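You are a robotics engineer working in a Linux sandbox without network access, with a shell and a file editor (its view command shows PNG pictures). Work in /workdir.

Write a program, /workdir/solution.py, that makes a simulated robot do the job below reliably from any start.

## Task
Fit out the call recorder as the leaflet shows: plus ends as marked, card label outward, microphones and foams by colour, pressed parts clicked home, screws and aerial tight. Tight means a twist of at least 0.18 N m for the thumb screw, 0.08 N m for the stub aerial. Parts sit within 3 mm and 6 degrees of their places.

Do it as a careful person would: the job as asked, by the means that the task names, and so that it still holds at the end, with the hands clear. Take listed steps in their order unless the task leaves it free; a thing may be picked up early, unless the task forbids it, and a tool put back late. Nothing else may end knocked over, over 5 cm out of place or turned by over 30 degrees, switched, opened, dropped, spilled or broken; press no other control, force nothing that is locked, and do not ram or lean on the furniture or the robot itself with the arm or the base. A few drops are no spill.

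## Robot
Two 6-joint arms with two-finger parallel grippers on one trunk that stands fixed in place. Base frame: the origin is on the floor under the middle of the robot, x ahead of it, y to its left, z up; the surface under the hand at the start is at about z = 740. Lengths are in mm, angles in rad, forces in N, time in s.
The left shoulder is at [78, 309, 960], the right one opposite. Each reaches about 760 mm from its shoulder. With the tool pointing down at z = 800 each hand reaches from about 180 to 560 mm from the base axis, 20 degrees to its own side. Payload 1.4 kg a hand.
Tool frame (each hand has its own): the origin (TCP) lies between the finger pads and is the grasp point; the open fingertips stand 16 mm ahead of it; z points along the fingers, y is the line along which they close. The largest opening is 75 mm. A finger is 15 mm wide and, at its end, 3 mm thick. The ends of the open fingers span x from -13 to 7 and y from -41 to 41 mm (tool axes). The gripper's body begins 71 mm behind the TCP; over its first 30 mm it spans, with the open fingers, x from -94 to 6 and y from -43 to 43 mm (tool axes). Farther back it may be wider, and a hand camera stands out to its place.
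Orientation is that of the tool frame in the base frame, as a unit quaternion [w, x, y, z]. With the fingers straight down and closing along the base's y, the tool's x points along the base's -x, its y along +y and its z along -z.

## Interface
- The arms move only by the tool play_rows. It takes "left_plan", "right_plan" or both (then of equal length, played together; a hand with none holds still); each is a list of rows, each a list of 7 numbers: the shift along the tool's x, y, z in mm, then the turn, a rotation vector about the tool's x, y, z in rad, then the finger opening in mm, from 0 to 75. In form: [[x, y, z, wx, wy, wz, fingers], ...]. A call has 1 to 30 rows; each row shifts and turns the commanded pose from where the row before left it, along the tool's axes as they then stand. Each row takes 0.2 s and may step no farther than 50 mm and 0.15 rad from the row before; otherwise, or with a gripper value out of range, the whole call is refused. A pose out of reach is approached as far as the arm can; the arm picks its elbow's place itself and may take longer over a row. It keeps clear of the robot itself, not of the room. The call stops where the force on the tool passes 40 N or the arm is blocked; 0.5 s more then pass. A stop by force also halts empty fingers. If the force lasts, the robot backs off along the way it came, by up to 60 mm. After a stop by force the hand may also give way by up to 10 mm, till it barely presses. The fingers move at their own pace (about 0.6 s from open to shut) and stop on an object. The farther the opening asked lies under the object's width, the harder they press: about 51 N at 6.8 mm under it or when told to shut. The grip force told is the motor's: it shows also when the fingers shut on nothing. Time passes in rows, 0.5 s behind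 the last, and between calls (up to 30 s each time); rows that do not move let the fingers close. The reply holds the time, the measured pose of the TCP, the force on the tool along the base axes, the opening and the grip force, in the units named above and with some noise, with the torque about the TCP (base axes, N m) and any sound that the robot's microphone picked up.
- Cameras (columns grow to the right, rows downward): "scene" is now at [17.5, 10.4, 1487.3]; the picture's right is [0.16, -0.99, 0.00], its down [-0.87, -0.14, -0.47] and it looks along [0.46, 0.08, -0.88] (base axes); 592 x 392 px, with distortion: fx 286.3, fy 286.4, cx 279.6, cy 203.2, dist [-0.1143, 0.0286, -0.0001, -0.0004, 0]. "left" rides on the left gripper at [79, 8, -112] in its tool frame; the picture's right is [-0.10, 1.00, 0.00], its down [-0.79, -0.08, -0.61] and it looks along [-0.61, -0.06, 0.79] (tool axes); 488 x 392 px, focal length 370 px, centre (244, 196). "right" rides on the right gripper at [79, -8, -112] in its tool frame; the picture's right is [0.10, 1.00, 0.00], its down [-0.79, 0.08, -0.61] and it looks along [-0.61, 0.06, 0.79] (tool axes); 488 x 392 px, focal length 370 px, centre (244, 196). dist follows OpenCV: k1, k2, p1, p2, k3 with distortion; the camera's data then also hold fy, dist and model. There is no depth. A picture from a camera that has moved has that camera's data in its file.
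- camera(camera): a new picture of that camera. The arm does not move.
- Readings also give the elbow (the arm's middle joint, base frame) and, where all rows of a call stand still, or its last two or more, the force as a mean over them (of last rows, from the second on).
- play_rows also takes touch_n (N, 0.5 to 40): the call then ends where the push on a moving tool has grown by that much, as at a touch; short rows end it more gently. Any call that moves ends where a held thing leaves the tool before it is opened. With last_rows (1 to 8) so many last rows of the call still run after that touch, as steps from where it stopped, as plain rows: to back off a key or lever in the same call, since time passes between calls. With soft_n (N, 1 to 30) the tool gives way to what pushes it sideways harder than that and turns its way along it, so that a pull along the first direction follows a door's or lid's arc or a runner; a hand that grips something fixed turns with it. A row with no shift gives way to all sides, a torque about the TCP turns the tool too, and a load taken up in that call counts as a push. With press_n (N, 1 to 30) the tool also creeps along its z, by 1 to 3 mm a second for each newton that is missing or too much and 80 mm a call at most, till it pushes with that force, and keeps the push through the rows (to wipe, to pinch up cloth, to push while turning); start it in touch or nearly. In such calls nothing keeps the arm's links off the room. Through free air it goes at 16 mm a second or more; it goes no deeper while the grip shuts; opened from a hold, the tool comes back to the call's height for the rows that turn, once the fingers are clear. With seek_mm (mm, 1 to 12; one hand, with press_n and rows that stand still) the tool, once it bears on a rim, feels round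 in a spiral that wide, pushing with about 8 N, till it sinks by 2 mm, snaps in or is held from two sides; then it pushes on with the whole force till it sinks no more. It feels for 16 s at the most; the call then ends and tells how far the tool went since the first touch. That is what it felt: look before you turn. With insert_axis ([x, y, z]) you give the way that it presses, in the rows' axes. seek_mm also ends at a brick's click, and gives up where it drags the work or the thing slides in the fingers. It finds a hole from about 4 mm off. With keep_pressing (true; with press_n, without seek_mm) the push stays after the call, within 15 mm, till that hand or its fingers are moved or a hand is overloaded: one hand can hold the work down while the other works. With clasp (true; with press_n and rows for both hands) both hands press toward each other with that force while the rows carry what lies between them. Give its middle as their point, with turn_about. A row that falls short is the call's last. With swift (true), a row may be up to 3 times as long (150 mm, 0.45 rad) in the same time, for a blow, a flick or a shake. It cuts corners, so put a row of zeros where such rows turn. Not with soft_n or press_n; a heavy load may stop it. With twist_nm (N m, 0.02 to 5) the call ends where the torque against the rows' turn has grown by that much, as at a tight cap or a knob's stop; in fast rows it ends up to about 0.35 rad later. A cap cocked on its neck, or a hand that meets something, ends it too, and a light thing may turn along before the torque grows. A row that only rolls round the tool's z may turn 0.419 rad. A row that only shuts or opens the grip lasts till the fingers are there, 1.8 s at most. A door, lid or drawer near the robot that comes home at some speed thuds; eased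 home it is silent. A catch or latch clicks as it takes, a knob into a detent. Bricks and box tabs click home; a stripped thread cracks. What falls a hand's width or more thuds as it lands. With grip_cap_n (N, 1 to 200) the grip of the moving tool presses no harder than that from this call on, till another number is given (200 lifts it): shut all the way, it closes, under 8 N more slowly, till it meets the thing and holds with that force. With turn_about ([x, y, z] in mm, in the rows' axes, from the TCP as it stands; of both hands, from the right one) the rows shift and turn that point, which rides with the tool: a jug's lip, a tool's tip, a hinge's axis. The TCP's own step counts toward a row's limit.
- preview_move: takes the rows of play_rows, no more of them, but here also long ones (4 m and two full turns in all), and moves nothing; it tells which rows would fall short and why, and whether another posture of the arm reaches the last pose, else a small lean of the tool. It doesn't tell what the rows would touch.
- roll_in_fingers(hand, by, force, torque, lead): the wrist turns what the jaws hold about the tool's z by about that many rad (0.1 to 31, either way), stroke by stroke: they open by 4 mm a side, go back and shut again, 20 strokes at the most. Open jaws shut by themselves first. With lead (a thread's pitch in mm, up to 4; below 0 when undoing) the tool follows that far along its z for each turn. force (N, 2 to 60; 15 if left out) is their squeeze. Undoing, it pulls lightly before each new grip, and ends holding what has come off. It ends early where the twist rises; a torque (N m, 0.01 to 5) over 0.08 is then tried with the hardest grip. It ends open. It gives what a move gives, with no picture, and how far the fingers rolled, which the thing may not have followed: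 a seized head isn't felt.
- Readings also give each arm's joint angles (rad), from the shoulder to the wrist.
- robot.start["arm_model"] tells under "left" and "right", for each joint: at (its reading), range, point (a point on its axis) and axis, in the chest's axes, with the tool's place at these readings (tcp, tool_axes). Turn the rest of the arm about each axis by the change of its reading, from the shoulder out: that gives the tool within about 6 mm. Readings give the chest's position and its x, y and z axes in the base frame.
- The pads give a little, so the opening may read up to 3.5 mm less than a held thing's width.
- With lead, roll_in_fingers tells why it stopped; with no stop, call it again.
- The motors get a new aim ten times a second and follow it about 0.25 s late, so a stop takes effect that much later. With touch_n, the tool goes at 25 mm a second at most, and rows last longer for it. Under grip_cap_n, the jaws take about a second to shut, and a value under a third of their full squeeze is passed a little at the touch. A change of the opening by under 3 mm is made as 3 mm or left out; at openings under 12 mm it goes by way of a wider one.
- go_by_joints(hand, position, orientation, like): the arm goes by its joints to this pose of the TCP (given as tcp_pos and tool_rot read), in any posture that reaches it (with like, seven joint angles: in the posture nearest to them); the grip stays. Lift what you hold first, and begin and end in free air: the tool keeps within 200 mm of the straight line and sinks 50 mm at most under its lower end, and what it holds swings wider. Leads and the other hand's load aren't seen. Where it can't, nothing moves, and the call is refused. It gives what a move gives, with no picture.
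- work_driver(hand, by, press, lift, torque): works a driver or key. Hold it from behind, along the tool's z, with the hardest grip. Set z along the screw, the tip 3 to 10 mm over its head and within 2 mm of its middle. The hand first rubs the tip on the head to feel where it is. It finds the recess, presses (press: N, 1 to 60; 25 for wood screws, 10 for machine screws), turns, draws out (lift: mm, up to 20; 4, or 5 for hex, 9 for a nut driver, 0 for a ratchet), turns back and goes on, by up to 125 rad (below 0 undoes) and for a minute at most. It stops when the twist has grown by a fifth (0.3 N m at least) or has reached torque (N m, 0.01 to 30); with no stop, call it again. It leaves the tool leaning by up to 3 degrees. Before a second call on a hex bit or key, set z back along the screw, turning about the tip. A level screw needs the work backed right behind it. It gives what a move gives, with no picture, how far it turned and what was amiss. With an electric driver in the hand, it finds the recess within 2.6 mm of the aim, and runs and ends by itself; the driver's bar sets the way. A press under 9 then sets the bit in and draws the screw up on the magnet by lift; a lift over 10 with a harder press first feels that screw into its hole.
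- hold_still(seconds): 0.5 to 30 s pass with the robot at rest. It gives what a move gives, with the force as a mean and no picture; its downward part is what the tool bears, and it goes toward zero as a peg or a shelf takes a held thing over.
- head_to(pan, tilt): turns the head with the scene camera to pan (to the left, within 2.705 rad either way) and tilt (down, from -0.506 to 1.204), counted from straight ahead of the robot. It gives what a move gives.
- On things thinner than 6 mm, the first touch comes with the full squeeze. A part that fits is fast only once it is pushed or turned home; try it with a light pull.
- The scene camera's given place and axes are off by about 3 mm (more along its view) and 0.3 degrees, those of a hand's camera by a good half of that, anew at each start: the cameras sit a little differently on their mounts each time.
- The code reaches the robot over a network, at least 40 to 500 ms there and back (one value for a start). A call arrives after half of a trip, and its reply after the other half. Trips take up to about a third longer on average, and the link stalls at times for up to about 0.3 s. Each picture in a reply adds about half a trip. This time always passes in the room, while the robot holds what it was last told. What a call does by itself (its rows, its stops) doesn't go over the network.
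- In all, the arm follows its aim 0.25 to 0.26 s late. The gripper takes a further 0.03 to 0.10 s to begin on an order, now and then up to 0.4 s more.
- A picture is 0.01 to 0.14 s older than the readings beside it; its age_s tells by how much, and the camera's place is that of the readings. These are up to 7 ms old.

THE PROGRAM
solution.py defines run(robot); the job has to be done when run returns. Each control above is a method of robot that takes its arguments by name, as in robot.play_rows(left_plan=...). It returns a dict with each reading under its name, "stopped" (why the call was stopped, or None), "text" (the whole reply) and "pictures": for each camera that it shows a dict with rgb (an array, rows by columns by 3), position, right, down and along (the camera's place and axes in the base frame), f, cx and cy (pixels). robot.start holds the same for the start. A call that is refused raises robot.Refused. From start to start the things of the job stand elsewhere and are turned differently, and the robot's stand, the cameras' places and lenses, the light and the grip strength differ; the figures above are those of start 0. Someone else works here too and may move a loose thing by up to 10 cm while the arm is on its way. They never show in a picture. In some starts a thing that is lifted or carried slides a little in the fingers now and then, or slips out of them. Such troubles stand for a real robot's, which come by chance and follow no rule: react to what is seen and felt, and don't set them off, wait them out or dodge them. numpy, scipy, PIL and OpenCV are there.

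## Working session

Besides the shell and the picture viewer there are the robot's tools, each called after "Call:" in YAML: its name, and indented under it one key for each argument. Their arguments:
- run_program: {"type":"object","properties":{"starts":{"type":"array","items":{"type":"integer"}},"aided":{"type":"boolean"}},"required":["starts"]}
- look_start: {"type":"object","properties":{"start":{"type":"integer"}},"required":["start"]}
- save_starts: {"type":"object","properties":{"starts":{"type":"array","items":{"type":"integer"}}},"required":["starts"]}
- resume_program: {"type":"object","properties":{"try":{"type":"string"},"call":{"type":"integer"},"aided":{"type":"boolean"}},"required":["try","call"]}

Start 0 reads:
t: 0.0
left_tcp_pos: [285.6, 430.4, 1004.8]
left_tool_rot: [-0.003, -0.005, 1.0, 0.003]
left_force: [0.0, 0.8, -0.8]
left_torque: [-0.02, 0.02, 0.0]
left_grip_width: 75.0
left_grip_force: 0.0
left_joint angles: [-0.449, 0.11, 0.0, 1.613, 1.422, 1.578, -0.438]
left_elbow: [104.1, 320.9, 1222.1]
right_tcp_pos: [321.3, -229.9, 966.6]
right_tool_rot: [0.002, -0.001, 1.0, 0.006]
right_force: [0.4, -1.2, 1.2]
right_torque: [0.02, 0.0, 0.0]
right_grip_width: 75.0
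right_grip_force: 0.1
right_joint angles: [0.222, 0.152, 0.0, 1.714, 1.269, 1.56, 0.218]
right_elbow: [119.0, -287.1, 1221.2]
chest position: [-0.1, 0.0, 960.0]
chest axes: [[1.0, -0.0004, 0.0], [0.0004, 1.0, 0.0], [0.0, 0.0, 1.0]]
head pan, tilt: [0.162, 1.08]
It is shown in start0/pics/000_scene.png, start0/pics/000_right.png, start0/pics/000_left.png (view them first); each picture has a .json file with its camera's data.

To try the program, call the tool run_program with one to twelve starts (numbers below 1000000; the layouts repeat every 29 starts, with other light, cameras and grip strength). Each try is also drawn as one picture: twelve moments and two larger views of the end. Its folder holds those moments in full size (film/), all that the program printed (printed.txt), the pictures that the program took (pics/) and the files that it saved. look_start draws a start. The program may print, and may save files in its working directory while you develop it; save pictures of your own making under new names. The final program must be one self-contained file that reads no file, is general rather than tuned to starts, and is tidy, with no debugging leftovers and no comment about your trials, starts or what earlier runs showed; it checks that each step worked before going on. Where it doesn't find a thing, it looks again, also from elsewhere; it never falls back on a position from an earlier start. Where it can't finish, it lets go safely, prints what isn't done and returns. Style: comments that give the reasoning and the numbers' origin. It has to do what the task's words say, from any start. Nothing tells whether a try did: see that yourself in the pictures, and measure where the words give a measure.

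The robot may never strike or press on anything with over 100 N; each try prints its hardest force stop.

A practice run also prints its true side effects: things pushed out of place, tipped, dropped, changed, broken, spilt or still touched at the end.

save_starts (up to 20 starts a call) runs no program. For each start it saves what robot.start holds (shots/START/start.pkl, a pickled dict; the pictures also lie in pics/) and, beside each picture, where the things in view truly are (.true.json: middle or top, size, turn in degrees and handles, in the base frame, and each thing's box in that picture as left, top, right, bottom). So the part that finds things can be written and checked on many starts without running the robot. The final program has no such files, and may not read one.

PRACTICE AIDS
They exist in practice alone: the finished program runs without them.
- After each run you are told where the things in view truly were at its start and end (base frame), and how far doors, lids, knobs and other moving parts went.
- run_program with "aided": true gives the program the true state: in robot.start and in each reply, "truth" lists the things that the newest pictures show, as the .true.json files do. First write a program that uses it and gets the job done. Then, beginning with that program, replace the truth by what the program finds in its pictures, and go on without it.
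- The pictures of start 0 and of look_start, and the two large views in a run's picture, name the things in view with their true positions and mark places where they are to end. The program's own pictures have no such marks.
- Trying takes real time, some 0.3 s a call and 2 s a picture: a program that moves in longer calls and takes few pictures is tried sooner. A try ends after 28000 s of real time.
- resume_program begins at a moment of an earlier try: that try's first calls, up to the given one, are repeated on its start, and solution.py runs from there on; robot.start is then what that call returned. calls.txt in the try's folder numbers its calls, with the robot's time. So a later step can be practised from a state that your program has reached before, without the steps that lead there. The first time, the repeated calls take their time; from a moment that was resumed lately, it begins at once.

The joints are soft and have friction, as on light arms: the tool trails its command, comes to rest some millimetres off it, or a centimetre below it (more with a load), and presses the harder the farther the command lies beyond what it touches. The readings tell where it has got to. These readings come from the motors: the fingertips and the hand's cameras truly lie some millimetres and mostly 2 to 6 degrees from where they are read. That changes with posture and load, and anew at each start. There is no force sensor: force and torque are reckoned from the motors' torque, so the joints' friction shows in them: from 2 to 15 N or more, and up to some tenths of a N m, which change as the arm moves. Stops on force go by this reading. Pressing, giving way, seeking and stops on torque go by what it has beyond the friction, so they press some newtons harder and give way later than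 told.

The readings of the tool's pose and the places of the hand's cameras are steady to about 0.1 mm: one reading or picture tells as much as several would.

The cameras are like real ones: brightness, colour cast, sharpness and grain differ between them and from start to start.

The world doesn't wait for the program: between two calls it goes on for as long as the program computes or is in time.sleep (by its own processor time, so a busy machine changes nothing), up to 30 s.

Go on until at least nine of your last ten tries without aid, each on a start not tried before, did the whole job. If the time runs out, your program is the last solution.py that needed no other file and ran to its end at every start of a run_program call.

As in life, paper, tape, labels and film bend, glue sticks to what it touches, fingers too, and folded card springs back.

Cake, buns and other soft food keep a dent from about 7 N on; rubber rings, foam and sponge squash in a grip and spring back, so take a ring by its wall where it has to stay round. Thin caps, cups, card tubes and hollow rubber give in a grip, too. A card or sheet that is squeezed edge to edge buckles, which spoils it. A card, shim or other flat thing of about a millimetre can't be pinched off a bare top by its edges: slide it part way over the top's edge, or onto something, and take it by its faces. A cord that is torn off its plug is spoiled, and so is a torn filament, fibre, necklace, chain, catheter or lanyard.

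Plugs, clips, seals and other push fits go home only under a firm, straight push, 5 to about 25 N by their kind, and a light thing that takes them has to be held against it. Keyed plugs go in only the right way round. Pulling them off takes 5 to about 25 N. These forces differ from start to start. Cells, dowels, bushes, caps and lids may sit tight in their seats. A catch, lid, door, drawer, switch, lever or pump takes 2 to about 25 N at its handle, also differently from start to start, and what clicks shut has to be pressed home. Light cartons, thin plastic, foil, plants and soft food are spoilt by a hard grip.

```bash
cd /workdir; ls -laR . | head -50; cat start0/pics/*.json; nproc; free -g; python3 -c "import cv2, scipy, numpy; print(cv2.__version__, scipy.__version__, numpy.__version__)"
```

```text
.:
total 16
drwxr-xr-x  4 agent agent 4096 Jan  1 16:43 .
drwxr-xr-x 22 root  root  4096 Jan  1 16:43 ..
drwxr-xr-x  2 agent agent 4096 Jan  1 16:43 pics
drwxr-xr-x  3 agent agent 4096 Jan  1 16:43 start0

./pics:
total 8
drwxr-xr-x 2 agent agent 4096 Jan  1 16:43 .
drwxr-xr-x 4 agent agent 4096 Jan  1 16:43 ..

./start0:
total 12
drwxr-xr-x 3 agent agent 4096 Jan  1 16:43 .
drwxr-xr-x 4 agent agent 4096 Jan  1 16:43 ..
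drwxr-xr-x 2 agent agent 4096 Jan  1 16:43 pics

./start0/pics:
total 820
drwxr-xr-x 2 agent agent   4096 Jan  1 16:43 .
drwxr-xr-x 3 agent agent   4096 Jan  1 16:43 ..
-rw-r--r-- 1 agent agent    195 Jan  1  1970 000_left.json
-rw-r--r-- 1 agent agent 239034 Jan  1  1970 000_left.png
-rw-r--r-- 1 agent agent    196 Jan  1  1970 000_right.json
-rw-r--r-- 1 agent agent 213296 Jan  1  1970 000_right.png
-rw-r--r-- 1 agent agent    273 Jan  1  1970 000_scene.json
-rw-r--r-- 1 agent agent 357142 Jan  1  1970 000_scene.png
{"position": [206.4, 437.5, 1117.4], "right": [0.086, 0.9963, 0.0064], "down": [0.7898, -0.0721, 0.6091], "along": [0.6073, -0.0473, -0.793], "f": 369.7, "cx": 244.0, "cy": 196.0, "age_s": 0.093}{"position": [241.1, -239.1, 1078.9], "right": [-0.1018, 0.9947, 0.0128], "down": [0.7838, 0.0722, 0.6169], "along": [0.6127, 0.0729, -0.787], "f": 369.7, "cx": 244.0, "cy": 196.0, "age_s": 0.089}{"position": [17.5, 10.4, 1487.3], "right": [0.1615, -0.9869, 0.0], "down": [-0.8709, -0.1426, -0.4704], "along": [0.4642, 0.076, -0.8825], "f": 286.3, "cx": 279.6, "cy": 203.2, "fy": 286.4, "dist": [-0.1143, 0.0286, -0.0001, -0.0004, 0], "model": "radial", "age_s": 0.088}2
               total        used        free      shared  buff/cache   available
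Mem:               3           0           3           0           0           3
Swap:              0           0           0
4.12.0 1.16.1 2.3.5
```

View /workdir/start0/pics/000_scene.png

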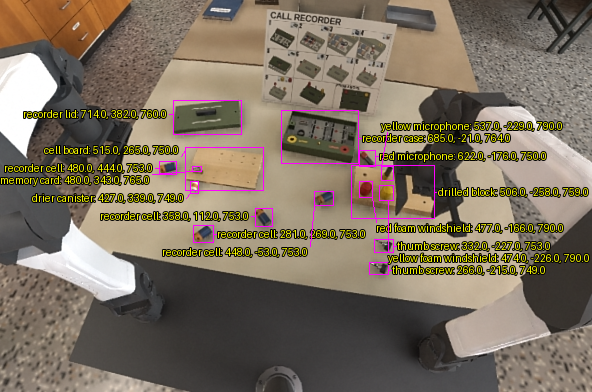

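View /workdir/start0/pics/000_right.png

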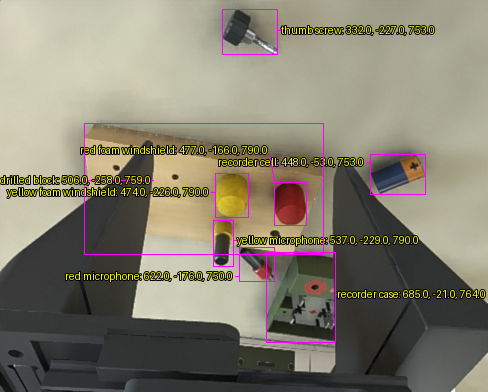

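View /workdir/start0/pics/000_left.png

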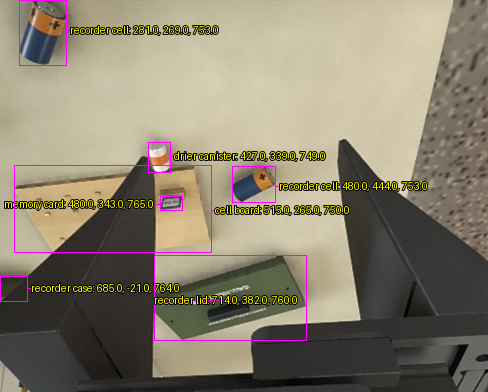

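Call:
save_starts:
  starts: [0,1,2,3,4,5,6,7,8,9,10,11,12,13,14]

```text
shots/0: start.pkl, pics/000_scene.true.json, pics/000_right.true.json, pics/000_left.true.json
shots/1: start.pkl, pics/000_scene.true.json, pics/000_right.true.json, pics/000_left.true.json
shots/2: start.pkl, pics/000_scene.true.json, pics/000_right.true.json, pics/000_left.true.json
shots/3: start.pkl, pics/000_scene.true.json, pics/000_right.true.json, pics/000_left.true.json
shots/4: start.pkl, pics/000_scene.true.json, pics/000_right.true.json, pics/000_left.true.json
shots/5: start.pkl, pics/000_scene.true.json, pics/000_right.true.json, pics/000_left.true.json
shots/6: start.pkl, pics/000_scene.true.json, pics/000_right.true.json, pics/000_left.true.json
shots/7: start.pkl, pics/000_scene.true.json, pics/000_right.true.json, pics/000_left.true.json
shots/8: start.pkl, pics/000_scene.true.json, pics/000_right.true.json, pics/000_left.true.json
shots/9: start.pkl, pics/000_scene.true.json, pics/000_right.true.json, pics/000_left.true.json
shots/10: start.pkl, pics/000_scene.true.json, pics/000_right.true.json, pics/000_left.true.json
shots/11: start.pkl, pics/000_scene.true.json, pics/000_right.true.json, pics/000_left.true.json
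shots/12: start.pkl, pics/000_scene.true.json, pics/000_right.true.json, pics/000_left.true.json
shots/13: start.pkl, pics/000_scene.true.json, pics/000_right.true.json, pics/000_left.true.json
shots/14: start.pkl, pics/000_scene.true.json, pics/000_right.true.json, pics/000_left.true.json
```

Call:
look_start:
  start: 1

```text
t: 0.0
left_tcp_pos: [275.5, 440.5, 997.0]
left_tool_rot: [-0.009, -0.003, 1.0, 0.003]
left_force: [0.2, 0.2, -0.1]
left_torque: [-0.02, 0.0, 0.0]
left_grip_width: 75.0
left_grip_force: 0.1
left_joint angles: [-0.492, 0.099, 0.0, 1.658, 1.398, 1.583, -0.485]
left_elbow: [101.1, 321.9, 1223.0]
right_tcp_pos: [342.2, -194.9, 966.6]
right_tool_rot: [0.0, -0.004, 1.0, 0.004]
right_force: [0.9, -0.1, -0.3]
right_torque: [0.06, -0.03, -0.03]
right_grip_width: 75.0
right_grip_force: 0.0
right_joint angles: [0.309, 0.271, 0.0, 1.571, 1.299, 1.562, 0.302]
right_elbow: [146.0, -273.0, 1213.9]
chest position: [0.2, 0.0, 960.1]
chest axes: [[1.0, -0.0004, 0.0], [0.0004, 1.0, 0.0], [0.0, 0.0, 1.0]]
head pan, tilt: [-0.093, 1.018]
pictures: runs/002_start1/pics/000_scene.png, runs/002_start1/pics/000_right.png, runs/002_start1/pics/000_left.png
```

Call:
save_starts:
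  starts: [15,16,17,18,19,20,21,22,23,24,25,26,27,28]

```text
shots/15: start.pkl, pics/000_scene.true.json, pics/000_right.true.json, pics/000_left.true.json
shots/16: start.pkl, pics/000_scene.true.json, pics/000_right.true.json, pics/000_left.true.json
shots/17: start.pkl, pics/000_scene.true.json, pics/000_right.true.json, pics/000_left.true.json
shots/18: start.pkl, pics/000_scene.true.json, pics/000_right.true.json, pics/000_left.true.json
shots/19: start.pkl, pics/000_scene.true.json, pics/000_right.true.json, pics/000_left.true.json
shots/20: start.pkl, pics/000_scene.true.json, pics/000_right.true.json, pics/000_left.true.json
shots/21: start.pkl, pics/000_scene.true.json, pics/000_right.true.json, pics/000_left.true.json
shots/22: start.pkl, pics/000_scene.true.json, pics/000_right.true.json, pics/000_left.true.json
shots/23: start.pkl, pics/000_scene.true.json, pics/000_right.true.json, pics/000_left.true.json
shots/24: start.pkl, pics/000_scene.true.json, pics/000_right.true.json, pics/000_left.true.json
shots/25: start.pkl, pics/000_scene.true.json, pics/000_right.true.json, pics/000_left.true.json
shots/26: start.pkl, pics/000_scene.true.json, pics/000_right.true.json, pics/000_left.true.json
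shots/27: start.pkl, pics/000_scene.true.json, pics/000_right.true.json, pics/000_left.true.json
shots/28: start.pkl, pics/000_scene.true.json, pics/000_right.true.json, pics/000_left.true.json
```

```bash
cd /workdir; ls shots/0 shots/0/pics; cat shots/0/pics/000_scene.true.json; echo; python3 -c "
import pickle
s=pickle.load(open('shots/0/start.pkl','rb'))
for k,v in s.items():
    if k=='pictures':
        for c,p in v.items(): print(c,{a:(b if a!='rgb' else b.shape) for a,b in p.items()})
    else: print(k,v)
"
```

```text
shots/0:
pics
start.pkl

shots/0/pics:
000_left.json
000_left.png
000_left.true.json
000_right.json
000_right.png
000_right.true.json
000_scene.json
000_scene.png
000_scene.true.json
{"time_s": 0.0, "things": [{"name": "recorder case", "centre": [685.0, -21.0, 764.0], "size": [230.0, 162.0, 49.0], "yaw": 86.0, "tilt": 0, "foot_top_z": [740.0, 789.0], "box": [281, 110, 358, 163]}, {"name": "drier canister", "centre": [427.0, 339.0, 749.0], "size": [19.0, 19.0, 30.0], "yaw": 90.0, "tilt": 90, "foot_top_z": [737.0, 762.0], "box": [190, 181, 198, 193]}, {"name": "recorder lid", "centre": [714.0, 382.0, 760.0], "size": [230.0, 120.0, 41.0], "yaw": -74.0, "tilt": 0, "foot_top_z": [740.0, 781.0], "box": [173, 100, 241, 134]}, {"name": "recorder cell", "centre": [358.0, 112.0, 753.0], "size": [48.0, 26.0, 26.0], "yaw": 44.0, "tilt": 0, "foot_top_z": [740.0, 766.0], "box": [255, 208, 272, 226]}, {"name": "recorder cell", "centre": [480.0, 444.0, 753.0], "size": [48.0, 26.0, 26.0], "yaw": 117.0, "tilt": 0, "foot_top_z": [740.0, 766.0], "box": [159, 161, 176, 174]}, {"name": "recorder cell", "centre": [281.0, 269.0, 753.0], "size": [48.0, 26.0, 26.0], "yaw": 139.0, "tilt": 0, "foot_top_z": [740.0, 766.0], "box": [193, 225, 213, 242]}, {"name": "recorder cell",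 "centre": [448.0, -53.0, 753.0], "size": [48.0, 26.0, 26.0], "yaw": 129.0, "tilt": 0, "foot_top_z": [740.0, 766.0], "box": [314, 191, 333, 205]}, {"name": "memory card", "centre": [480.0, 343.0, 765.0], "size": [24.0, 2.0, 32.0], "yaw": -90.0, "tilt": 0, "foot_top_z": [749.0, 781.0], "box": [192, 166, 201, 171]}, {"name": "thumb screw", "centre": [332.0, -227.0, 753.0], "size": [25.0, 25.0, 46.0], "yaw": 68.0, "tilt": 90, "foot_top_z": [740.0, 765.0], "box": [374, 239, 393, 252]}, {"name": "thumb screw", "centre": [266.0, -215.0, 749.0], "size": [25.0, 25.0, 46.0], "yaw": 66.0, "tilt": 72, "foot_top_z": [730.0, 768.0], "box": [369, 262, 388, 274]}, {"name": "red microphone", "centre": [622.0, -176.0, 750.0], "size": [21.0, 21.0, 65.0], "yaw": 161.0, "tilt": 94, "foot_top_z": [736.0, 765.0], "box": [359, 150, 375, 166]}, {"name": "yellow microphone", "centre": [537.0, -229.0, 790.0], "size": [21.0, 21.0, 65.0], "yaw": -93.0, "tilt": 0, "foot_top_z": [758.0, 823.0], "box": [381, 166, 393, 180]}, {"name": "red foam windshield", "centre": [477.0, -166.0, 790.0], "size": [32.0, 32.0, 40.0], "yaw": -93.0, "tilt": 0, "foot_top_z": [770.0, 810.0], "box": [359, 181, 372, 197]}, {"name": "yellow foam windshield", "centre": [474.0, -226.0, 790.0], "size": [32.0, 32.0, 40.0], "yaw": -93.0, "tilt": 0, "foot_top_z": [770.0, 810.0], "box": [379, 185, 393, 200]}, {"name": "drilled block", "centre": [506.0, -258.0, 759.0], "size": [240.0, 120.0, 38.0], "yaw": -93.0, "tilt": 0, "foot_top_z": [740.0, 778.0], "box": [351, 165, 434, 218]}, {"name": "cell board", "centre": [515.0, 265.0, 750.0], "size": [220.0, 130.0, 21.0], "yaw": -90.0, "tilt": 0, "foot_top_z": [740.0, 761.0], "box": [185, 147, 263, 190]}]}
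stopped None
text t: 0.0
left_tcp_pos: [285.6, 430.4, 1004.8]
left_tool_rot: [-0.003, -0.005, 1.0, 0.003]
left_force: [0.0, 0.8, -0.8]
left_torque: [-0.02, 0.02, 0.0]
left_grip_width: 75.0
left_grip_force: 0.0
left_joint angles: [-0.449, 0.11, 0.0, 1.613, 1.422, 1.578, -0.438]
left_elbow: [104.1, 320.9, 1222.1]
right_tcp_pos: [321.3, -229.9, 966.6]
right_tool_rot: [0.002, -0.001, 1.0, 0.006]
right_force: [0.4, -1.2, 1.2]
right_torque: [0.02, 0.0, 0.0]
right_grip_width: 75.0
right_grip_force: 0.1
right_joint angles: [0.222, 0.152, 0.0, 1.714, 1.269, 1.56, 0.218]
right_elbow: [119.0, -287.1, 1221.2]
chest position: [-0.1, 0.0, 960.0]
chest axes: [[1.0, -0.0004, 0.0], [0.0004, 1.0, 0.0], [0.0, 0.0, 1.0]]
head pan, tilt: [0.162, 1.08]
t 0.0
left_tcp_pos [285.6, 430.4, 1004.8]
left_tool_rot [-0.003, -0.005, 1.0, 0.003]
left_force [0.0, 0.8, -0.8]
left_torque [-0.02, 0.02, 0.0]
left_grip_width 75.0
left_grip_force 0.0
left_joint angles [-0.449, 0.11, 0.0, 1.613, 1.422, 1.578, -0.438]
left_elbow [104.1, 320.9, 1222.1]
right_tcp_pos [321.3, -229.9, 966.6]
right_tool_rot [0.002, -0.001, 1.0, 0.006]
right_force [0.4, -1.2, 1.2]
right_torque [0.02, 0.0, 0.0]
right_grip_width 75.0
right_grip_force 0.1
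right_joint angles [0.222, 0.152, 0.0, 1.714, 1.269, 1.56, 0.218]
right_elbow [119.0, -287.1, 1221.2]
chest position [-0.1, 0.0, 960.0]
chest axes [[1.0, -0.0004, 0.0], [0.0004, 1.0, 0.0], [0.0, 0.0, 1.0]]
head pan, tilt [0.162, 1.08]
scene {'position': array([  17.5,   10.4, 1487.3]), 'right': array([ 0.1615, -0.9869,  0.    ]), 'down': array([-0.8709, -0.1426, -0.4704]), 'along': array([ 0.4642,  0.076 , -0.8825]), 'f': 286.3, 'cx': 279.6, 'cy': 203.2, 'fy': 286.4, 'dist': array([-1.143e-01,  2.860e-02, -1.000e-04, -4.000e-04,  0.000e+00]), 'model': 'radial', 'age_s': 0.088, 'rgb': (392, 592, 3)}
right {'position': array([ 241.1, -239.1, 1078.9]), 'right': array([-0.1018,  0.9947,  0.0128]), 'down': array([0.7838, 0.0722, 0.6169]), 'along': array([ 0.6127,  0.0729, -0.787 ]), 'f': 369.7, 'cx': 244.0, 'cy': 196.0, 'age_s': 0.089, 'rgb': (392, 488, 3)}
left {'position': array([ 206.4,  437.5, 1117.4]), 'right': array([0.086 , 0.9963, 0.0064]), 'down': array([ 0.7898, -0.0721,  0.6091]), 'along': array([ 0.6073, -0.0473, -0.793 ]), 'f': 369.7, 'cx': 244.0, 'cy': 196.0, 'age_s': 0.093, 'rgb': (392, 488, 3)}
arm_model {'left': {'at': [-0.4489, 0.10908, 0.00017, 1.61268, 1.42157, 1.57743, -0.43878], 'range': [[-2.58309, 3.01942], [-1.53589, 2.05949], [0.0, 0.0], [0.03491, 3.05433], [-1.53589, 1.53589], [0.03491, 3.10669], [-2.05949, 2.05949]], 'point': [[60.0, 300.0, -40.9], [78.0, 308.7, 0.0], [78.0, 308.7, 0.0], [103.9, 321.1, 262.4], [330.3, 430.2, 284.9], [365.7, 447.3, 210.8], [330.0, 430.3, 175.6]], 'axis': [[0.0, 0.0, -1.0], [-0.434, 0.9009, 0.0], [0.0, 0.0, 0.0], [-0.434, 0.9009, 0.0], [-0.434, 0.9009, 0.0], [0.9009, 0.434, -0.0018], [0.0046, -0.0053, 1.0]], 'slides': [False, False, False, False, False, False, False], 'tcp': [285.4, 430.6, 44.8], 'tool_axes': [[-0.9999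, -0.01, 0.0045], [-0.01, 0.9999, 0.0053], [-0.0046, 0.0053, -1.0]]}, 'right': {'at': [0.22131, 0.15237, 0.0, 1.71374, 1.2692, 1.5598, 0.21852], 'range': [[-2.58309, 3.01942], [-1.53589, 2.05949], [0.0, 0.0], [0.03491, 3.05433], [-1.53589, 1.53589], [0.03491, 3.10669], [-2.05949, 2.05949]], 'point': [[60.0, -300.0, -40.9], [79.5, -295.6, 0.0], [79.5, -295.6, 0.0], [118.6, -286.8, 260.9], [364.3, -231.5, 247.0], [403.3, -222.7, 173.3], [364.9, -231.0, 137.7]], 'axis': [[0.0, 0.0, 1.0], [-0.2196, 0.9756, 0.0], [0.0, 0.0, 0.0], [-0.2196, 0.9756, 0.0], [-0.2196, 0.9756, 0.0], [-0.9756, -0.2196, -0.0062], [0.0036, 0.0122, -0.9999]], 'slides': [False, False, False, False, False, False, False], 'tcp': [321.4, -229.5, 6.6], 'tool_axes': [[-1.0, -0.0029, -0.0037], [-0.003, 0.9999, 0.0122], [0.0036, 0.0122, -0.9999]]}}
```

View /workdir/runs/002_start1/pics/000_scene.png

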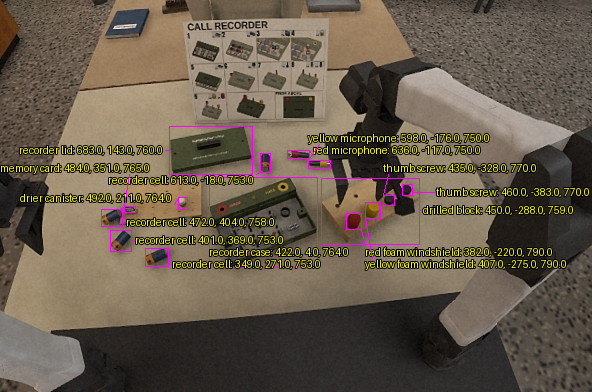

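```bash
cd /workdir; mkdir -p tmp; cat > tmp/survey.py <<'E'
import json,pickle,numpy as np,cv2
from collections import defaultdict
D=defaultdict(list)
for s in range(29):
    T={}
    for c in ['scene','left','right']:
        for t in json.load(open(f'shots/{s}/pics/000_{c}.true.json'))['things']:
            T[(t['name'],tuple(t['centre']))]=t
    for t in T.values(): D[t['name']].append((s,t))
for n,l in D.items():
    print('==',n, set(tuple(t['size']) for s,t in l), set(k for s,t in l for k in t))
    by=defaultdict(list)
    for s,t in l: by[s].append(t)
    print(' | '.join(f"{s}: "+'; '.join('%d,%d,%d y%d t%d'%(*t['centre'],t['yaw'],t['tilt']) for t in ts) for s,ts in by.items()))
ims=[pickle.load(open(f'shots/{s}/start.pkl','rb'))['pictures']['scene']['rgb'] for s in range(29)]
for k in range(0,29,6):
    l=ims[k:k+6]; 
    while len(l)<6: l.append(np.zeros_like(l[0]))
    cv2.imwrite(f'tmp/sheet{k//6}.png',np.vstack([np.hstack(l[:3]),np.hstack(l[3:])])[:,:,::-1])
E
python3 tmp/survey.py
```

```text
== recorder case {(230.0, 162.0, 49.0)} {'size', 'centre', 'box', 'tilt', 'yaw', 'foot_top_z', 'name'}
0: 685,-21,764 y86 t0 | 1: 422,4,764 y-72 t0 | 2: 506,-158,764 y-88 t0 | 3: 616,-14,764 y-2 t0 | 4: 555,-3,764 y92 t0 | 5: 694,59,764 y28 t0 | 6: 491,205,764 y160 t0 | 7: 384,74,764 y7 t0 | 8: 380,74,764 y-3 t0 | 9: 372,74,764 y-6 t0 | 10: 480,60,764 y10 t0 | 11: 478,-50,764 y-90 t0 | 12: 485,-133,764 y-92 t0 | 13: 481,-107,764 y-90 t0 | 14: 629,-104,764 y-115 t0 | 15: 480,72,764 y-91 t0 | 16: 528,-6,764 y-89 t0 | 17: 408,-202,764 y161 t0 | 18: 566,107,764 y-94 t0 | 19: 610,62,764 y7 t0 | 20: 528,94,764 y-79 t0 | 21: 561,-41,764 y-1 t0 | 22: 434,-153,764 y176 t0 | 23: 472,-55,764 y-89 t0 | 24: 421,-174,764 y-180 t0 | 25: 435,-179,764 y-164 t0 | 26: 420,-34,764 y-86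 t0 | 27: 608,15,764 y174 t0 | 28: 446,119,764 y9 t0
== drier canister {(19.0, 19.0, 30.0)} {'size', 'centre', 'box', 'tilt', 'yaw', 'foot_top_z', 'name'}
0: 427,339,749 y90 t90 | 1: 492,211,764 y74 t0 | 2: 674,-80,755 y-109 t0 | 3: 335,231,755 y-17 t0 | 4: 681,112,755 y39 t0 | 5: 475,329,755 y-108 t0 | 6: 514,627,755 y-45 t0 | 7: 627,126,755 y-93 t0 | 8: 370,436,755 y-171 t0 | 9: 408,331,764 y166 t0 | 10: 691,172,755 y28 t0 | 11: 600,-11,755 y70 t0 | 12: 379,113,755 y-132 t0 | 13: 609,-83,755 y-56 t0 | 14: 536,172,764 y-19 t0 | 15: 488,245,764 y-168 t0 | 16: 575,297,764 y158 t0 | 17: 278,47,755 y167 t0 | 18: 471,533,755 y48 t0 | 19: 262,142,755 y74 t0 | 20: 705,384,755 y105 t0 | 21: 386,337,755 y-100 t0 | 22: 711,-127,755 y-141 t0 | 23: 356,312,749 y71 t90 | 24: 339,-59,755 y12 t0 | 25: 353,-16,755 y-98 t0 | 26: 299,176,755 y40 t0 | 27: 390,63,755 y39 t0 | 28: 647,420,755 y85 t0
== recorder lid {(230.0, 120.0, 41.0)} {'size', 'centre', 'box', 'tilt', 'yaw', 'foot_top_z', 'name'}
0: 714,382,760 y-74 t0 | 1: 683,143,760 y98 t0 | 2: 664,257,760 y-81 t0 | 3: 687,356,760 y-86 t0 | 4: 718,262,760 y90 t0 | 5: 777,362,760 y-179 t0 | 6: 765,522,760 y161 t0 | 7: 741,408,760 y-120 t0 | 8: 701,463,760 y-96 t0 | 9: 652,346,760 y-106 t0 | 10: 732,513,760 y-177 t0 | 11: 691,261,760 y-81 t0 | 12: 667,158,760 y-101 t0 | 13: 700,249,760 y32 t0 | 14: 665,196,760 y-104 t0 | 15: 687,360,760 y-106 t0 | 16: 723,128,760 y99 t0 | 17: 683,171,760 y92 t0 | 18: 765,471,760 y22 t0 | 19: 630,334,760 y-77 t0 | 20: 723,232,760 y85 t0 | 21: 724,234,760 y-82 t0 | 22: 700,200,760 y-109 t0 | 23: 699,265,760 y-4 t0 | 24: 704,227,760 y-74 t0 | 25: 696,-199,760 y-80 t0 | 26: 692,275,760 y89 t0 | 27: 698,281,760 y-174 t0 | 28: 802,387,760 y104 t0
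== recorder cell {(48.0, 26.0, 26.0)} {'size', 'centre', 'box', 'tilt', 'yaw', 'foot_top_z', 'name'}
0: 358,112,753 y44 t0; 480,444,753 y117 t0; 281,269,753 y139 t0; 448,-53,753 y129 t0 | 1: 349,271,753 y112 t0; 401,369,753 y142 t0; 472,404,758 y110 t12; 613,-18,753 y174 t0 | 2: 334,3,753 y-178 t0; 660,-218,753 y-98 t0; 470,42,762 y47 t63; 312,116,753 y-92 t0 | 3: 669,116,753 y109 t0; 346,338,753 y67 t0; 381,149,753 y-126 t0; 371,20,753 y-25 t0 | 4: 398,158,753 y168 t0; 372,288,753 y59 t8; 339,225,753 y148 t0; 503,444,753 y83 t0 | 5: 341,329,753 y-57 t0; 395,102,753 y-84 t0; 525,326,762 y-47 t17; 435,13,753 y-20 t0 | 6: 443,478,758 y164 t14; 382,377,753 y-125 t0; 690,359,753 y77 t0; 327,500,753 y-83 t0 | 7: 573,225,753 y134 t0; 366,236,753 y-25 t0; 629,50,753 y154 t0; 310,338,753 y-174 t0 | 8: 395,222,753 y146 t0; 609,134,753 y-78 t0; 317,307,753 y-72 t0 | 9: 580,124,753 y-95 t0; 419,251,762 y-138 t0; 728,70,753 y55 t0; 577,555,753 y59 t0 | 10: 382,531,753 y131 t0; 517,526,753 y-48 t0; 309,140,753 y58 t0 | 11: 338,-102,753 y-154 t0; 299,-37,753 y-114 t0; 445,404,753 y-1 t0; 456,78,753 y0 t135 | 12: 520,215,762 y-120 t0; 678,-111,753 y-124 t0; 291,-63,753 y51 t0; 328,-164,753 y110 t0 | 13: 324,-198,753 y-98 t0; 310,8,753 y-94 t0; 455,204,762 y-173 t82; 349,76,753 y56 t0 | 14: 352,-38,753 y53 t0; 318,176,753 y5 t0; 404,-112,753 y-40 t0; 344,225,753 y170 t0 | 15: 371,358,753 y163 t0; 408,467,753 y-142 t0; 258,95,753 y77 t0; 623,152,753 y-124 t0 | 16: 387,-57,753 y-79 t0; 406,303,753 y-73 t0; 481,451,753 y-169 t0; 679,298,753 y-150 t0 | 17: 713,-27,753 y110 t0; 687,-259,753 y-15 t0; 553,109,762 y142 t0; 441,216,753 y30 t0 | 18: 368,379,753 y80 t0; 442,293,758 y-178 t12; 713,150,753 y90 t0; 393,89,753 y-18 t0 | 19: 405,-17,753 y24 t0; 425,350,762 y-9 t64; 317,332,753 y7 t0; 382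,113,753 y57 t0 | 20: 614,298,753 y-101 t0; 367,193,753 y-28 t0; 550,543,753 y-22 t0; 349,283,753 y83 t0 | 21: 612,100,753 y83 t0; 511,273,762 y106 t0; 554,92,753 y90 t0; 341,170,753 y-142 t0 | 22: 699,-69,753 y-171 t0; 506,-22,753 y-144 t0; 255,136,753 y120 t0; 603,-208,753 y37 t0 | 23: 477,282,762 y-130 t0; 331,47,753 y-143 t0; 359,407,753 y-89 t0; 614,-24,753 y94 t0 | 24: 332,205,753 y66 t0; 591,-44,753 y-149 t0; 480,185,762 y26 t0; 662,43,753 y-39 t0 | 25: 607,212,753 y174 t0; 684,84,753 y-95 t0; 600,130,753 y-35 t0; 723,-14,753 y162 t0 | 26: 555,-7,753 y-3 t113; 636,-81,753 y-173 t0; 574,293,762 y-131 t0; 525,411,753 y21 t0 | 27: 277,167,753 y-10 t0; 296,329,753 y-163 t0; 358,199,753 y-71 t0; 534,402,753 y34 t0 | 28: 436,353,761 y-8 t21; 350,388,753 y151 t0; 666,333,753 y-139 t0; 638,155,753 y-144 t0
== memory card {(24.0, 2.0, 32.0)} {'size', 'centre', 'tilt', 'yaw', 'foot_top_z', 'name'}
0: 480,343,765 y-90 t0 | 1: 484,351,765 y-88 t0 | 2: 442,196,765 y-94 t0 | 3: 485,299,765 y-88 t0 | 4: 480,343,765 y-90 t0 | 5: 544,394,765 y-93 t0 | 6: 491,545,765 y-92 t0 | 7: 494,482,765 y-94 t0 | 8: 486,428,765 y-89 t0 | 9: 444,401,765 y-112 t0 | 10: 480,443,765 y-90 t0 | 11: 430,293,765 y-90 t0 | 12: 449,196,765 y-92 t0 | 13: 438,231,765 y-91 t0 | 14: 439,241,765 y-92 t0 | 15: 430,393,765 y-90 t0 | 16: 485,371,765 y-92 t0 | 17: 475,124,765 y-89 t0 | 18: 503,445,765 y-93 t0 | 19: 421,380,765 y-90 t0 | 20: 480,443,765 y-90 t0 | 21: 430,293,765 y-90 t0 | 22: 415,210,765 y-88 t0 | 23: 414,302,765 y-108 t0 | 24: 424,182,765 y-91 t0 | 25: 448,176,765 y-88 t0 | 26: 480,293,765 y-90 t0 | 27: 430,343,765 y-90 t0 | 28: 471,420,765 y-89 t0
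== thumb screw {(25.0, 25.0, 46.0)} {'size', 'centre', 'box', 'tilt', 'yaw', 'foot_top_z', 'name'}
0: 332,-227,753 y68 t90; 266,-215,749 y66 t72 | 1: 435,-328,770 y-65 t0; 460,-383,770 y-65 t0 | 2: 277,-415,753 y95 t90; 352,-591,752 y-150 t90 | 3: 397,-175,752 y-153 t90; 379,-263,752 y-145 t90 | 4: 366,-320,749 y-131 t72; 428,-433,752 y-111 t90 | 5: 477,-243,770 y-104 t0; 473,-362,752 y-111 t90 | 6: 305,-97,752 y-125 t90; 509,-269,752 y-108 t90 | 7: 315,-160,749 y16 t72; 455,-348,752 y-146 t90 | 8: 405,-246,753 y-52 t90; 548,-351,752 y-103 t90 | 9: 281,-156,753 y-146 t90; 371,-271,753 y-120 t90 | 10: 480,-205,770 y-90 t0; 600,-355,752 y-75 t90 | 11: 355,-238,753 y-89 t90; 300,-416,752 y-136 t90 | 12: 424,-436,770 y-92 t0; 430,-530,770 y-27 t4 | 13: 430,-405,770 y-90 t0; 305,-377,753 y14 t90 | 14: 246,-327,753 y-125 t90; 387,-479,752 y162 t90 | 15: 337,-168,753 y-53 t90; 397,-312,752 y163 t90 | 16: 470,-310,770 y-92 t0; 382,-355,753 y-178 t90 | 17: 414,-497,752 y134 t90; 343,-599,752 y-159 t90 | 18: 377,-162,752 y-148 t90; 393,-341,752 y-129 t90 | 19: 513,-285,770 y-100 t0; 251,-296,753 y155 t90 | 20: 339,-73,749 y-135 t72; 379,-305,752 y-130 t90 | 21: 358,-320,770 y-109 t0; 466,-525,753 y-86 t90 | 22: 435,-487,770 y-89 t0; 317,-525,749 y27 t72 | 23: 332,-301,753 y131 t90; 372,-468,753 y-100 t90 | 24: 377,-491,770 y-89 t0; 337,-546,753 y103 t90 | 25: 423,-487,770 y-98 t0; 415,-547,770 y-98 t0 | 26: 488,-351,770 y-90 t0; 268,-303,753 y117 t90 | 27: 332,-327,770 y-91 t0; 459,-372,749 y71 t72 | 28: 279,-174,753 y-10 t90; 512,-377,749 y-93 t72
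== red microphone {(21.0, 21.0, 65.0)} {'size', 'centre', 'box', 'tilt', 'yaw', 'foot_top_z', 'name'}
0: 622,-176,750 y161 t94 | 1: 636,-117,750 y-36 t94 | 2: 626,-392,750 y-166 t94 | 3: 623,-151,750 y44 t94 | 4: 652,-228,750 y-66 t95 | 5: 719,-120,750 y-79 t94 | 6: 576,62,750 y73 t94 | 7: 631,-48,750 y-84 t94 | 8: 585,-43,750 y-141 t94 | 9: 618,-99,750 y19 t94 | 10: 618,-85,750 y-94 t94 | 11: 565,-208,750 y-38 t94 | 12: 551,-290,750 y-121 t95 | 13: 556,-265,750 y-94 t94 | 14: 580,-296,750 y-121 t94 | 15: 550,-179,790 y-91 t0 | 16: 615,-189,750 y-155 t94 | 17: 592,-352,750 y-10 t94 | 18: 543,-41,750 y-61 t94 | 19: 657,-173,750 y-23 t94 | 20: 628,-105,750 y77 t94 | 21: 571,-280,750 y-108 t94 | 22: 600,-342,750 y126 t94 | 23: 568,-260,750 y-3 t94 | 24: 481,-363,750 y12 t94 | 25: 683,-373,750 y-57 t94 | 26: 658,-211,750 y118 t94 | 27: 450,-244,750 y-61 t94 | 28: 588,-100,750 y-27 t94
== yellow microphone {(21.0, 21.0, 65.0)} {'size', 'centre', 'box', 'tilt', 'yaw', 'foot_top_z', 'name'}
0: 537,-229,790 y-93 t0 | 1: 598,-176,750 y13 t94 | 2: 568,-423,790 y-111 t0 | 3: 539,-218,790 y-85 t0 | 4: 589,-273,750 y21 t94 | 5: 669,-234,750 y-134 t94 | 6: 611,-103,750 y-73 t94 | 7: 622,-174,750 y-12 t94 | 8: 618,-165,750 y-91 t94 | 9: 547,-160,790 y-87 t0 | 10: 607,-189,750 y-90 t94 | 11: 584,-274,750 y-69 t94 | 12: 573,-392,750 y64 t94 | 13: 567,-324,750 y-117 t94 | 14: 544,-411,750 y2 t95 | 16: 532,-253,790 y-92 t0 | 17: 596,-483,750 y8 t94 | 18: 585,-146,750 y-29 t94 | 19: 622,-269,750 y-31 t94 | 20: 531,-179,790 y-83 t0 | 22: 575,-404,750 y-14 t94 | 23: 609,-323,750 y107 t94 | 24: 522,-409,750 y71 t94 | 25: 548,-421,750 y-11 t94 | 26: 610,-294,750 y-152 t94 | 27: 573,-276,750 y-98 t94 | 28: 540,-145,790 y-90 t0
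== red foam windshield {(32.0, 32.0, 40.0)} {'size', 'centre', 'box', 'tilt', 'yaw', 'foot_top_z', 'name'}
0: 477,-166,790 y-93 t0 | 1: 382,-220,790 y-65 t0 | 2: 531,-344,790 y-111 t0 | 3: 471,-164,790 y-85 t0 | 4: 477,-185,790 y-90 t0 | 5: 503,-126,790 y-104 t0 | 6: 477,15,790 y-90 t0 | 7: 501,-79,790 y-91 t0 | 8: 477,-85,790 y-90 t0 | 9: 481,-103,790 y-87 t0 | 10: 477,-85,790 y-90 t0 | 11: 427,-235,790 y-90 t0 | 12: 426,-316,790 y-92 t0 | 13: 427,-285,790 y-90 t0 | 14: 418,-298,790 y-84 t0 | 15: 487,-178,790 y-91 t0 | 16: 471,-190,790 y-92 t0 | 17: 468,-374,790 y-93 t0 | 18: 477,-85,790 y-90 t0 | 19: 532,-166,790 y-100 t0 | 20: 462,-127,790 y-83 t0 | 21: 395,-206,790 y-109 t0 | 22: 430,-368,790 y-89 t0 | 23: 451,-228,790 y-91 t0 | 24: 372,-371,790 y-89 t0 | 25: 436,-368,790 y-98 t0 | 26: 485,-231,790 y-90 t0 | 27: 331,-207,790 y-91 t0 | 28: 477,-85,790 y-90 t0
== yellow foam windshield {(32.0, 32.0, 40.0)} {'size', 'centre', 'box', 'tilt', 'yaw', 'foot_top_z', 'name'}
0: 474,-226,790 y-93 t0 | 1: 407,-275,790 y-65 t0 | 3: 476,-223,790 y-85 t0 | 4: 477,-245,790 y-90 t0 | 5: 489,-184,790 y-104 t0 | 6: 477,-45,790 y-90 t0 | 7: 500,-139,790 y-91 t0 | 8: 477,-145,790 y-90 t0 | 9: 484,-163,790 y-87 t0 | 10: 477,-145,790 y-90 t0 | 11: 427,-295,790 y-90 t0 | 12: 424,-376,790 y-92 t0 | 13: 427,-345,790 y-90 t0 | 14: 424,-358,790 y-84 t0 | 15: 486,-238,790 y-91 t0 | 16: 469,-250,790 y-92 t0 | 17: 465,-434,790 y-93 t0 | 18: 477,-145,790 y-90 t0 | 19: 521,-225,790 y-100 t0 | 20: 469,-187,790 y-83 t0 | 21: 375,-263,790 y-109 t0 | 22: 431,-428,790 y-89 t0 | 23: 450,-288,790 y-91 t0 | 24: 373,-431,790 y-89 t0 | 25: 428,-427,790 y-98 t0 | 26: 485,-291,790 y-90 t0 | 27: 330,-267,790 y-91 t0 | 28: 477,-145,790 y-90 t0
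== drilled block {(240.0, 120.0, 38.0)} {'size', 'centre', 'box', 'tilt', 'yaw', 'foot_top_z', 'name'}
0: 506,-258,759 y-93 t0 | 1: 450,-288,759 y-65 t0 | 2: 529,-440,759 y-111 t0 | 3: 511,-251,759 y-85 t0 | 5: 514,-221,759 y-104 t0 | 8: 510,-175,759 y-90 t0 | 10: 510,-175,759 y-90 t0 | 11: 460,-325,759 y-90 t0 | 13: 460,-375,759 y-90 t0 | 14: 460,-384,759 y-84 t0 | 15: 518,-269,759 y-91 t0 | 16: 501,-281,759 y-92 t0 | 17: 497,-465,759 y-93 t0 | 21: 396,-302,759 y-109 t0 | 22: 464,-457,759 y-89 t0 | 23: 482,-319,759 y-91 t0 | 24: 406,-460,759 y-89 t0 | 25: 456,-461,759 y-98 t0 | 26: 518,-321,759 y-90 t0
== cell board {(220.0, 130.0, 21.0)} {'size', 'centre', 'box', 'tilt', 'yaw', 'foot_top_z', 'name'}
0: 515,265,750 y-90 t0 | 2: 472,116,750 y-94 t0 | 3: 523,222,750 y-88 t0 | 4: 515,265,750 y-90 t0 | 6: 523,466,750 y-92 t0 | 7: 524,402,750 y-94 t0 | 8: 522,351,750 y-89 t0 | 9: 446,315,750 y-112 t0 | 10: 515,365,750 y-90 t0 | 12: 480,117,750 y-92 t0 | 13: 471,152,750 y-91 t0 | 15: 465,315,750 y-90 t0 | 16: 517,291,750 y-92 t0 | 18: 533,365,750 y-93 t0 | 19: 455,302,750 y-90 t0 | 20: 515,365,750 y-90 t0 | 21: 465,215,750 y-90 t0 | 22: 453,133,750 y-88 t0 | 27: 465,265,750 y-90 t0 | 28: 508,343,750 y-89 t0
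== stub aerial {(21.0, 21.0, 69.0)} {'size', 'centre', 'box', 'tilt', 'yaw', 'foot_top_z', 'name'}
1: 510,-343,804 y-65 t0 | 2: 532,-522,804 y-111 t0 | 4: 542,-350,804 y-90 t0 | 5: 526,-302,804 y-104 t0 | 6: 542,-150,804 y-90 t0 | 7: 564,-245,804 y-91 t0 | 8: 542,-250,804 y-90 t0 | 9: 554,-265,804 y-87 t0 | 10: 542,-250,804 y-90 t0 | 11: 492,-400,804 y-90 t0 | 12: 484,-483,804 y-92 t0 | 14: 500,-455,804 y-84 t0 | 15: 549,-344,804 y-91 t0 | 17: 525,-542,804 y-93 t0 | 18: 542,-250,804 y-90 t0 | 19: 566,-340,804 y-100 t0 | 20: 546,-283,804 y-83 t0 | 21: 402,-383,804 y-109 t0 | 23: 513,-394,804 y-91 t0 | 24: 439,-535,804 y-89 t0 | 25: 478,-540,804 y-98 t0 | 26: 550,-396,804 y-90 t0 | 27: 393,-373,804 y-91 t0 | 28: 542,-250,804 y-90 t0
```

View /workdir/tmp/sheet0.png

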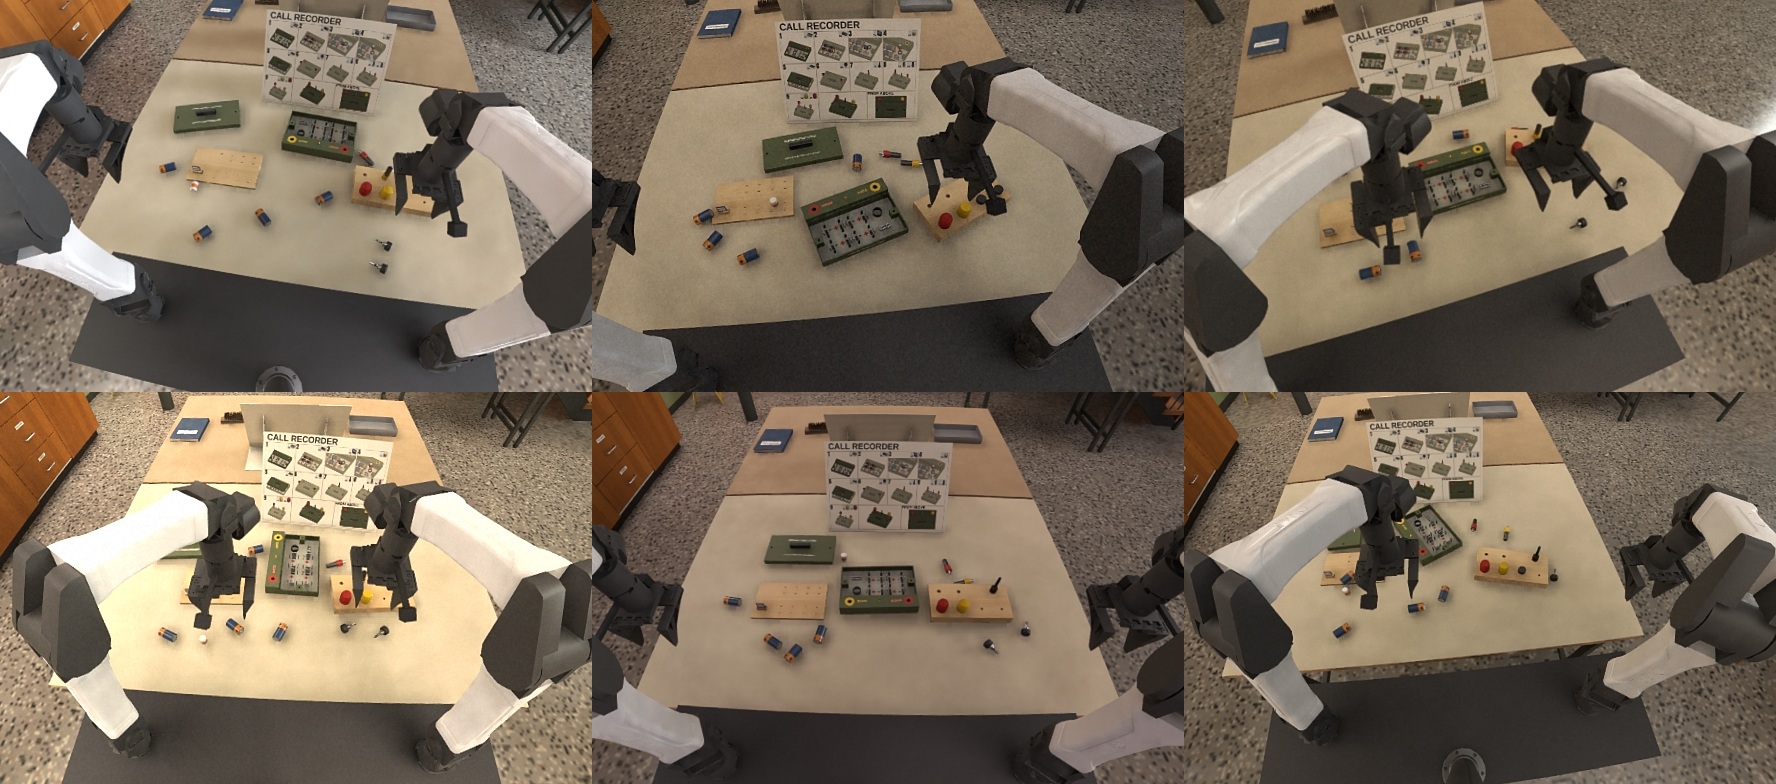

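```bash
cd /workdir; python3 -c "
import pickle,cv2,numpy as np
im=pickle.load(open('shots/4/start.pkl','rb'))['pictures']['scene']['rgb']
cv2.imwrite('tmp/a.png',cv2.resize(im[40:280,110:460,::-1],None,fx=4,fy=4,interpolation=cv2.INTER_CUBIC))
"; cat shots/4/pics/000_scene.true.json | python3 -c "
import json,sys
d=json.load(sys.stdin); print(d.keys())
for t in d['things']: print(t)"
```

```text
dict_keys(['time_s', 'things'])
{'name': 'recorder case', 'centre': [555.0, -3.0, 764.0], 'size': [230.0, 162.0, 49.0], 'yaw': 92.0, 'tilt': 0, 'foot_top_z': [740.0, 789.0], 'box': [247, 173, 328, 222]}
{'name': 'drier canister', 'centre': [681.0, 112.0, 755.0], 'size': [19.0, 19.0, 30.0], 'yaw': 39.0, 'tilt': 0, 'foot_top_z': [740.0, 770.0], 'box': [249, 161, 256, 171]}
{'name': 'recorder lid', 'centre': [718.0, 262.0, 760.0], 'size': [230.0, 120.0, 41.0], 'yaw': 90.0, 'tilt': 0, 'foot_top_z': [740.0, 781.0], 'box': [171, 143, 244, 174]}
{'name': 'recorder cell', 'centre': [398.0, 158.0, 753.0], 'size': [48.0, 26.0, 26.0], 'yaw': 168.0, 'tilt': 0, 'foot_top_z': [740.0, 766.0], 'box': [221, 233, 236, 252]}
{'name': 'recorder cell', 'centre': [372.0, 288.0, 753.0], 'size': [48.0, 26.0, 26.0], 'yaw': 59.0, 'tilt': 8, 'foot_top_z': [739.0, 768.0], 'box': [172, 241, 190, 258]}
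{'name': 'recorder cell', 'centre': [339.0, 225.0, 753.0], 'size': [48.0, 26.0, 26.0], 'yaw': 148.0, 'tilt': 0, 'foot_top_z': [740.0, 766.0], 'box': [192, 252, 211, 272]}
{'name': 'recorder cell', 'centre': [503.0, 444.0, 753.0], 'size': [48.0, 26.0, 26.0], 'yaw': 83.0, 'tilt': 0, 'foot_top_z': [740.0, 766.0], 'box': [132, 204, 149, 215]}
{'name': 'memory card', 'centre': [480.0, 343.0, 765.0], 'size': [24.0, 2.0, 32.0], 'yaw': -90.0, 'tilt': 0, 'foot_top_z': [749.0, 781.0], 'box': [163, 211, 173, 216]}
{'name': 'thumb screw', 'centre': [366.0, -320.0, 749.0], 'size': [25.0, 25.0, 46.0], 'yaw': -131.0, 'tilt': 72, 'foot_top_z': [730.0, 768.0], 'box': [391, 246, 407, 263]}
{'name': 'thumb screw', 'centre': [428.0, -433.0, 752.0], 'size': [25.0, 25.0, 46.0], 'yaw': -111.0, 'tilt': 90, 'foot_top_z': [737.0, 768.0], 'box': [429, 229, 439, 244]}
{'name': 'stub aerial', 'centre': [542.0, -350.0, 804.0], 'size': [21.0, 21.0, 69.0], 'yaw': -90.0, 'tilt': 0, 'foot_top_z': [770.0, 839.0], 'box': [397, 185, 410, 202]}
{'name': 'red microphone', 'centre': [652.0, -228.0, 750.0], 'size': [21.0, 21.0, 65.0], 'yaw': -66.0, 'tilt': 95, 'foot_top_z': [734.0, 766.0], 'box': [350, 167, 360, 183]}
{'name': 'yellow microphone', 'centre': [589.0, -273.0, 750.0], 'size': [21.0, 21.0, 65.0], 'yaw': 21.0, 'tilt': 94, 'foot_top_z': [734.0, 767.0], 'box': [361, 186, 381, 192]}
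{'name': 'red foam windshield', 'centre': [477.0, -185.0, 790.0], 'size': [32.0, 32.0, 40.0], 'yaw': -90.0, 'tilt': 0, 'foot_top_z': [770.0, 810.0], 'box': [344, 206, 357, 221]}
{'name': 'yellow foam windshield', 'centre': [477.0, -245.0, 790.0], 'size': [32.0, 32.0, 40.0], 'yaw': -90.0, 'tilt': 0, 'foot_top_z': [770.0, 810.0], 'box': [364, 207, 378, 221]}
{'name': 'cell board', 'centre': [515.0, 265.0, 750.0], 'size': [220.0, 130.0, 21.0], 'yaw': -90.0, 'tilt': 0, 'foot_top_z': [740.0, 761.0], 'box': [159, 190, 236, 228]}
```

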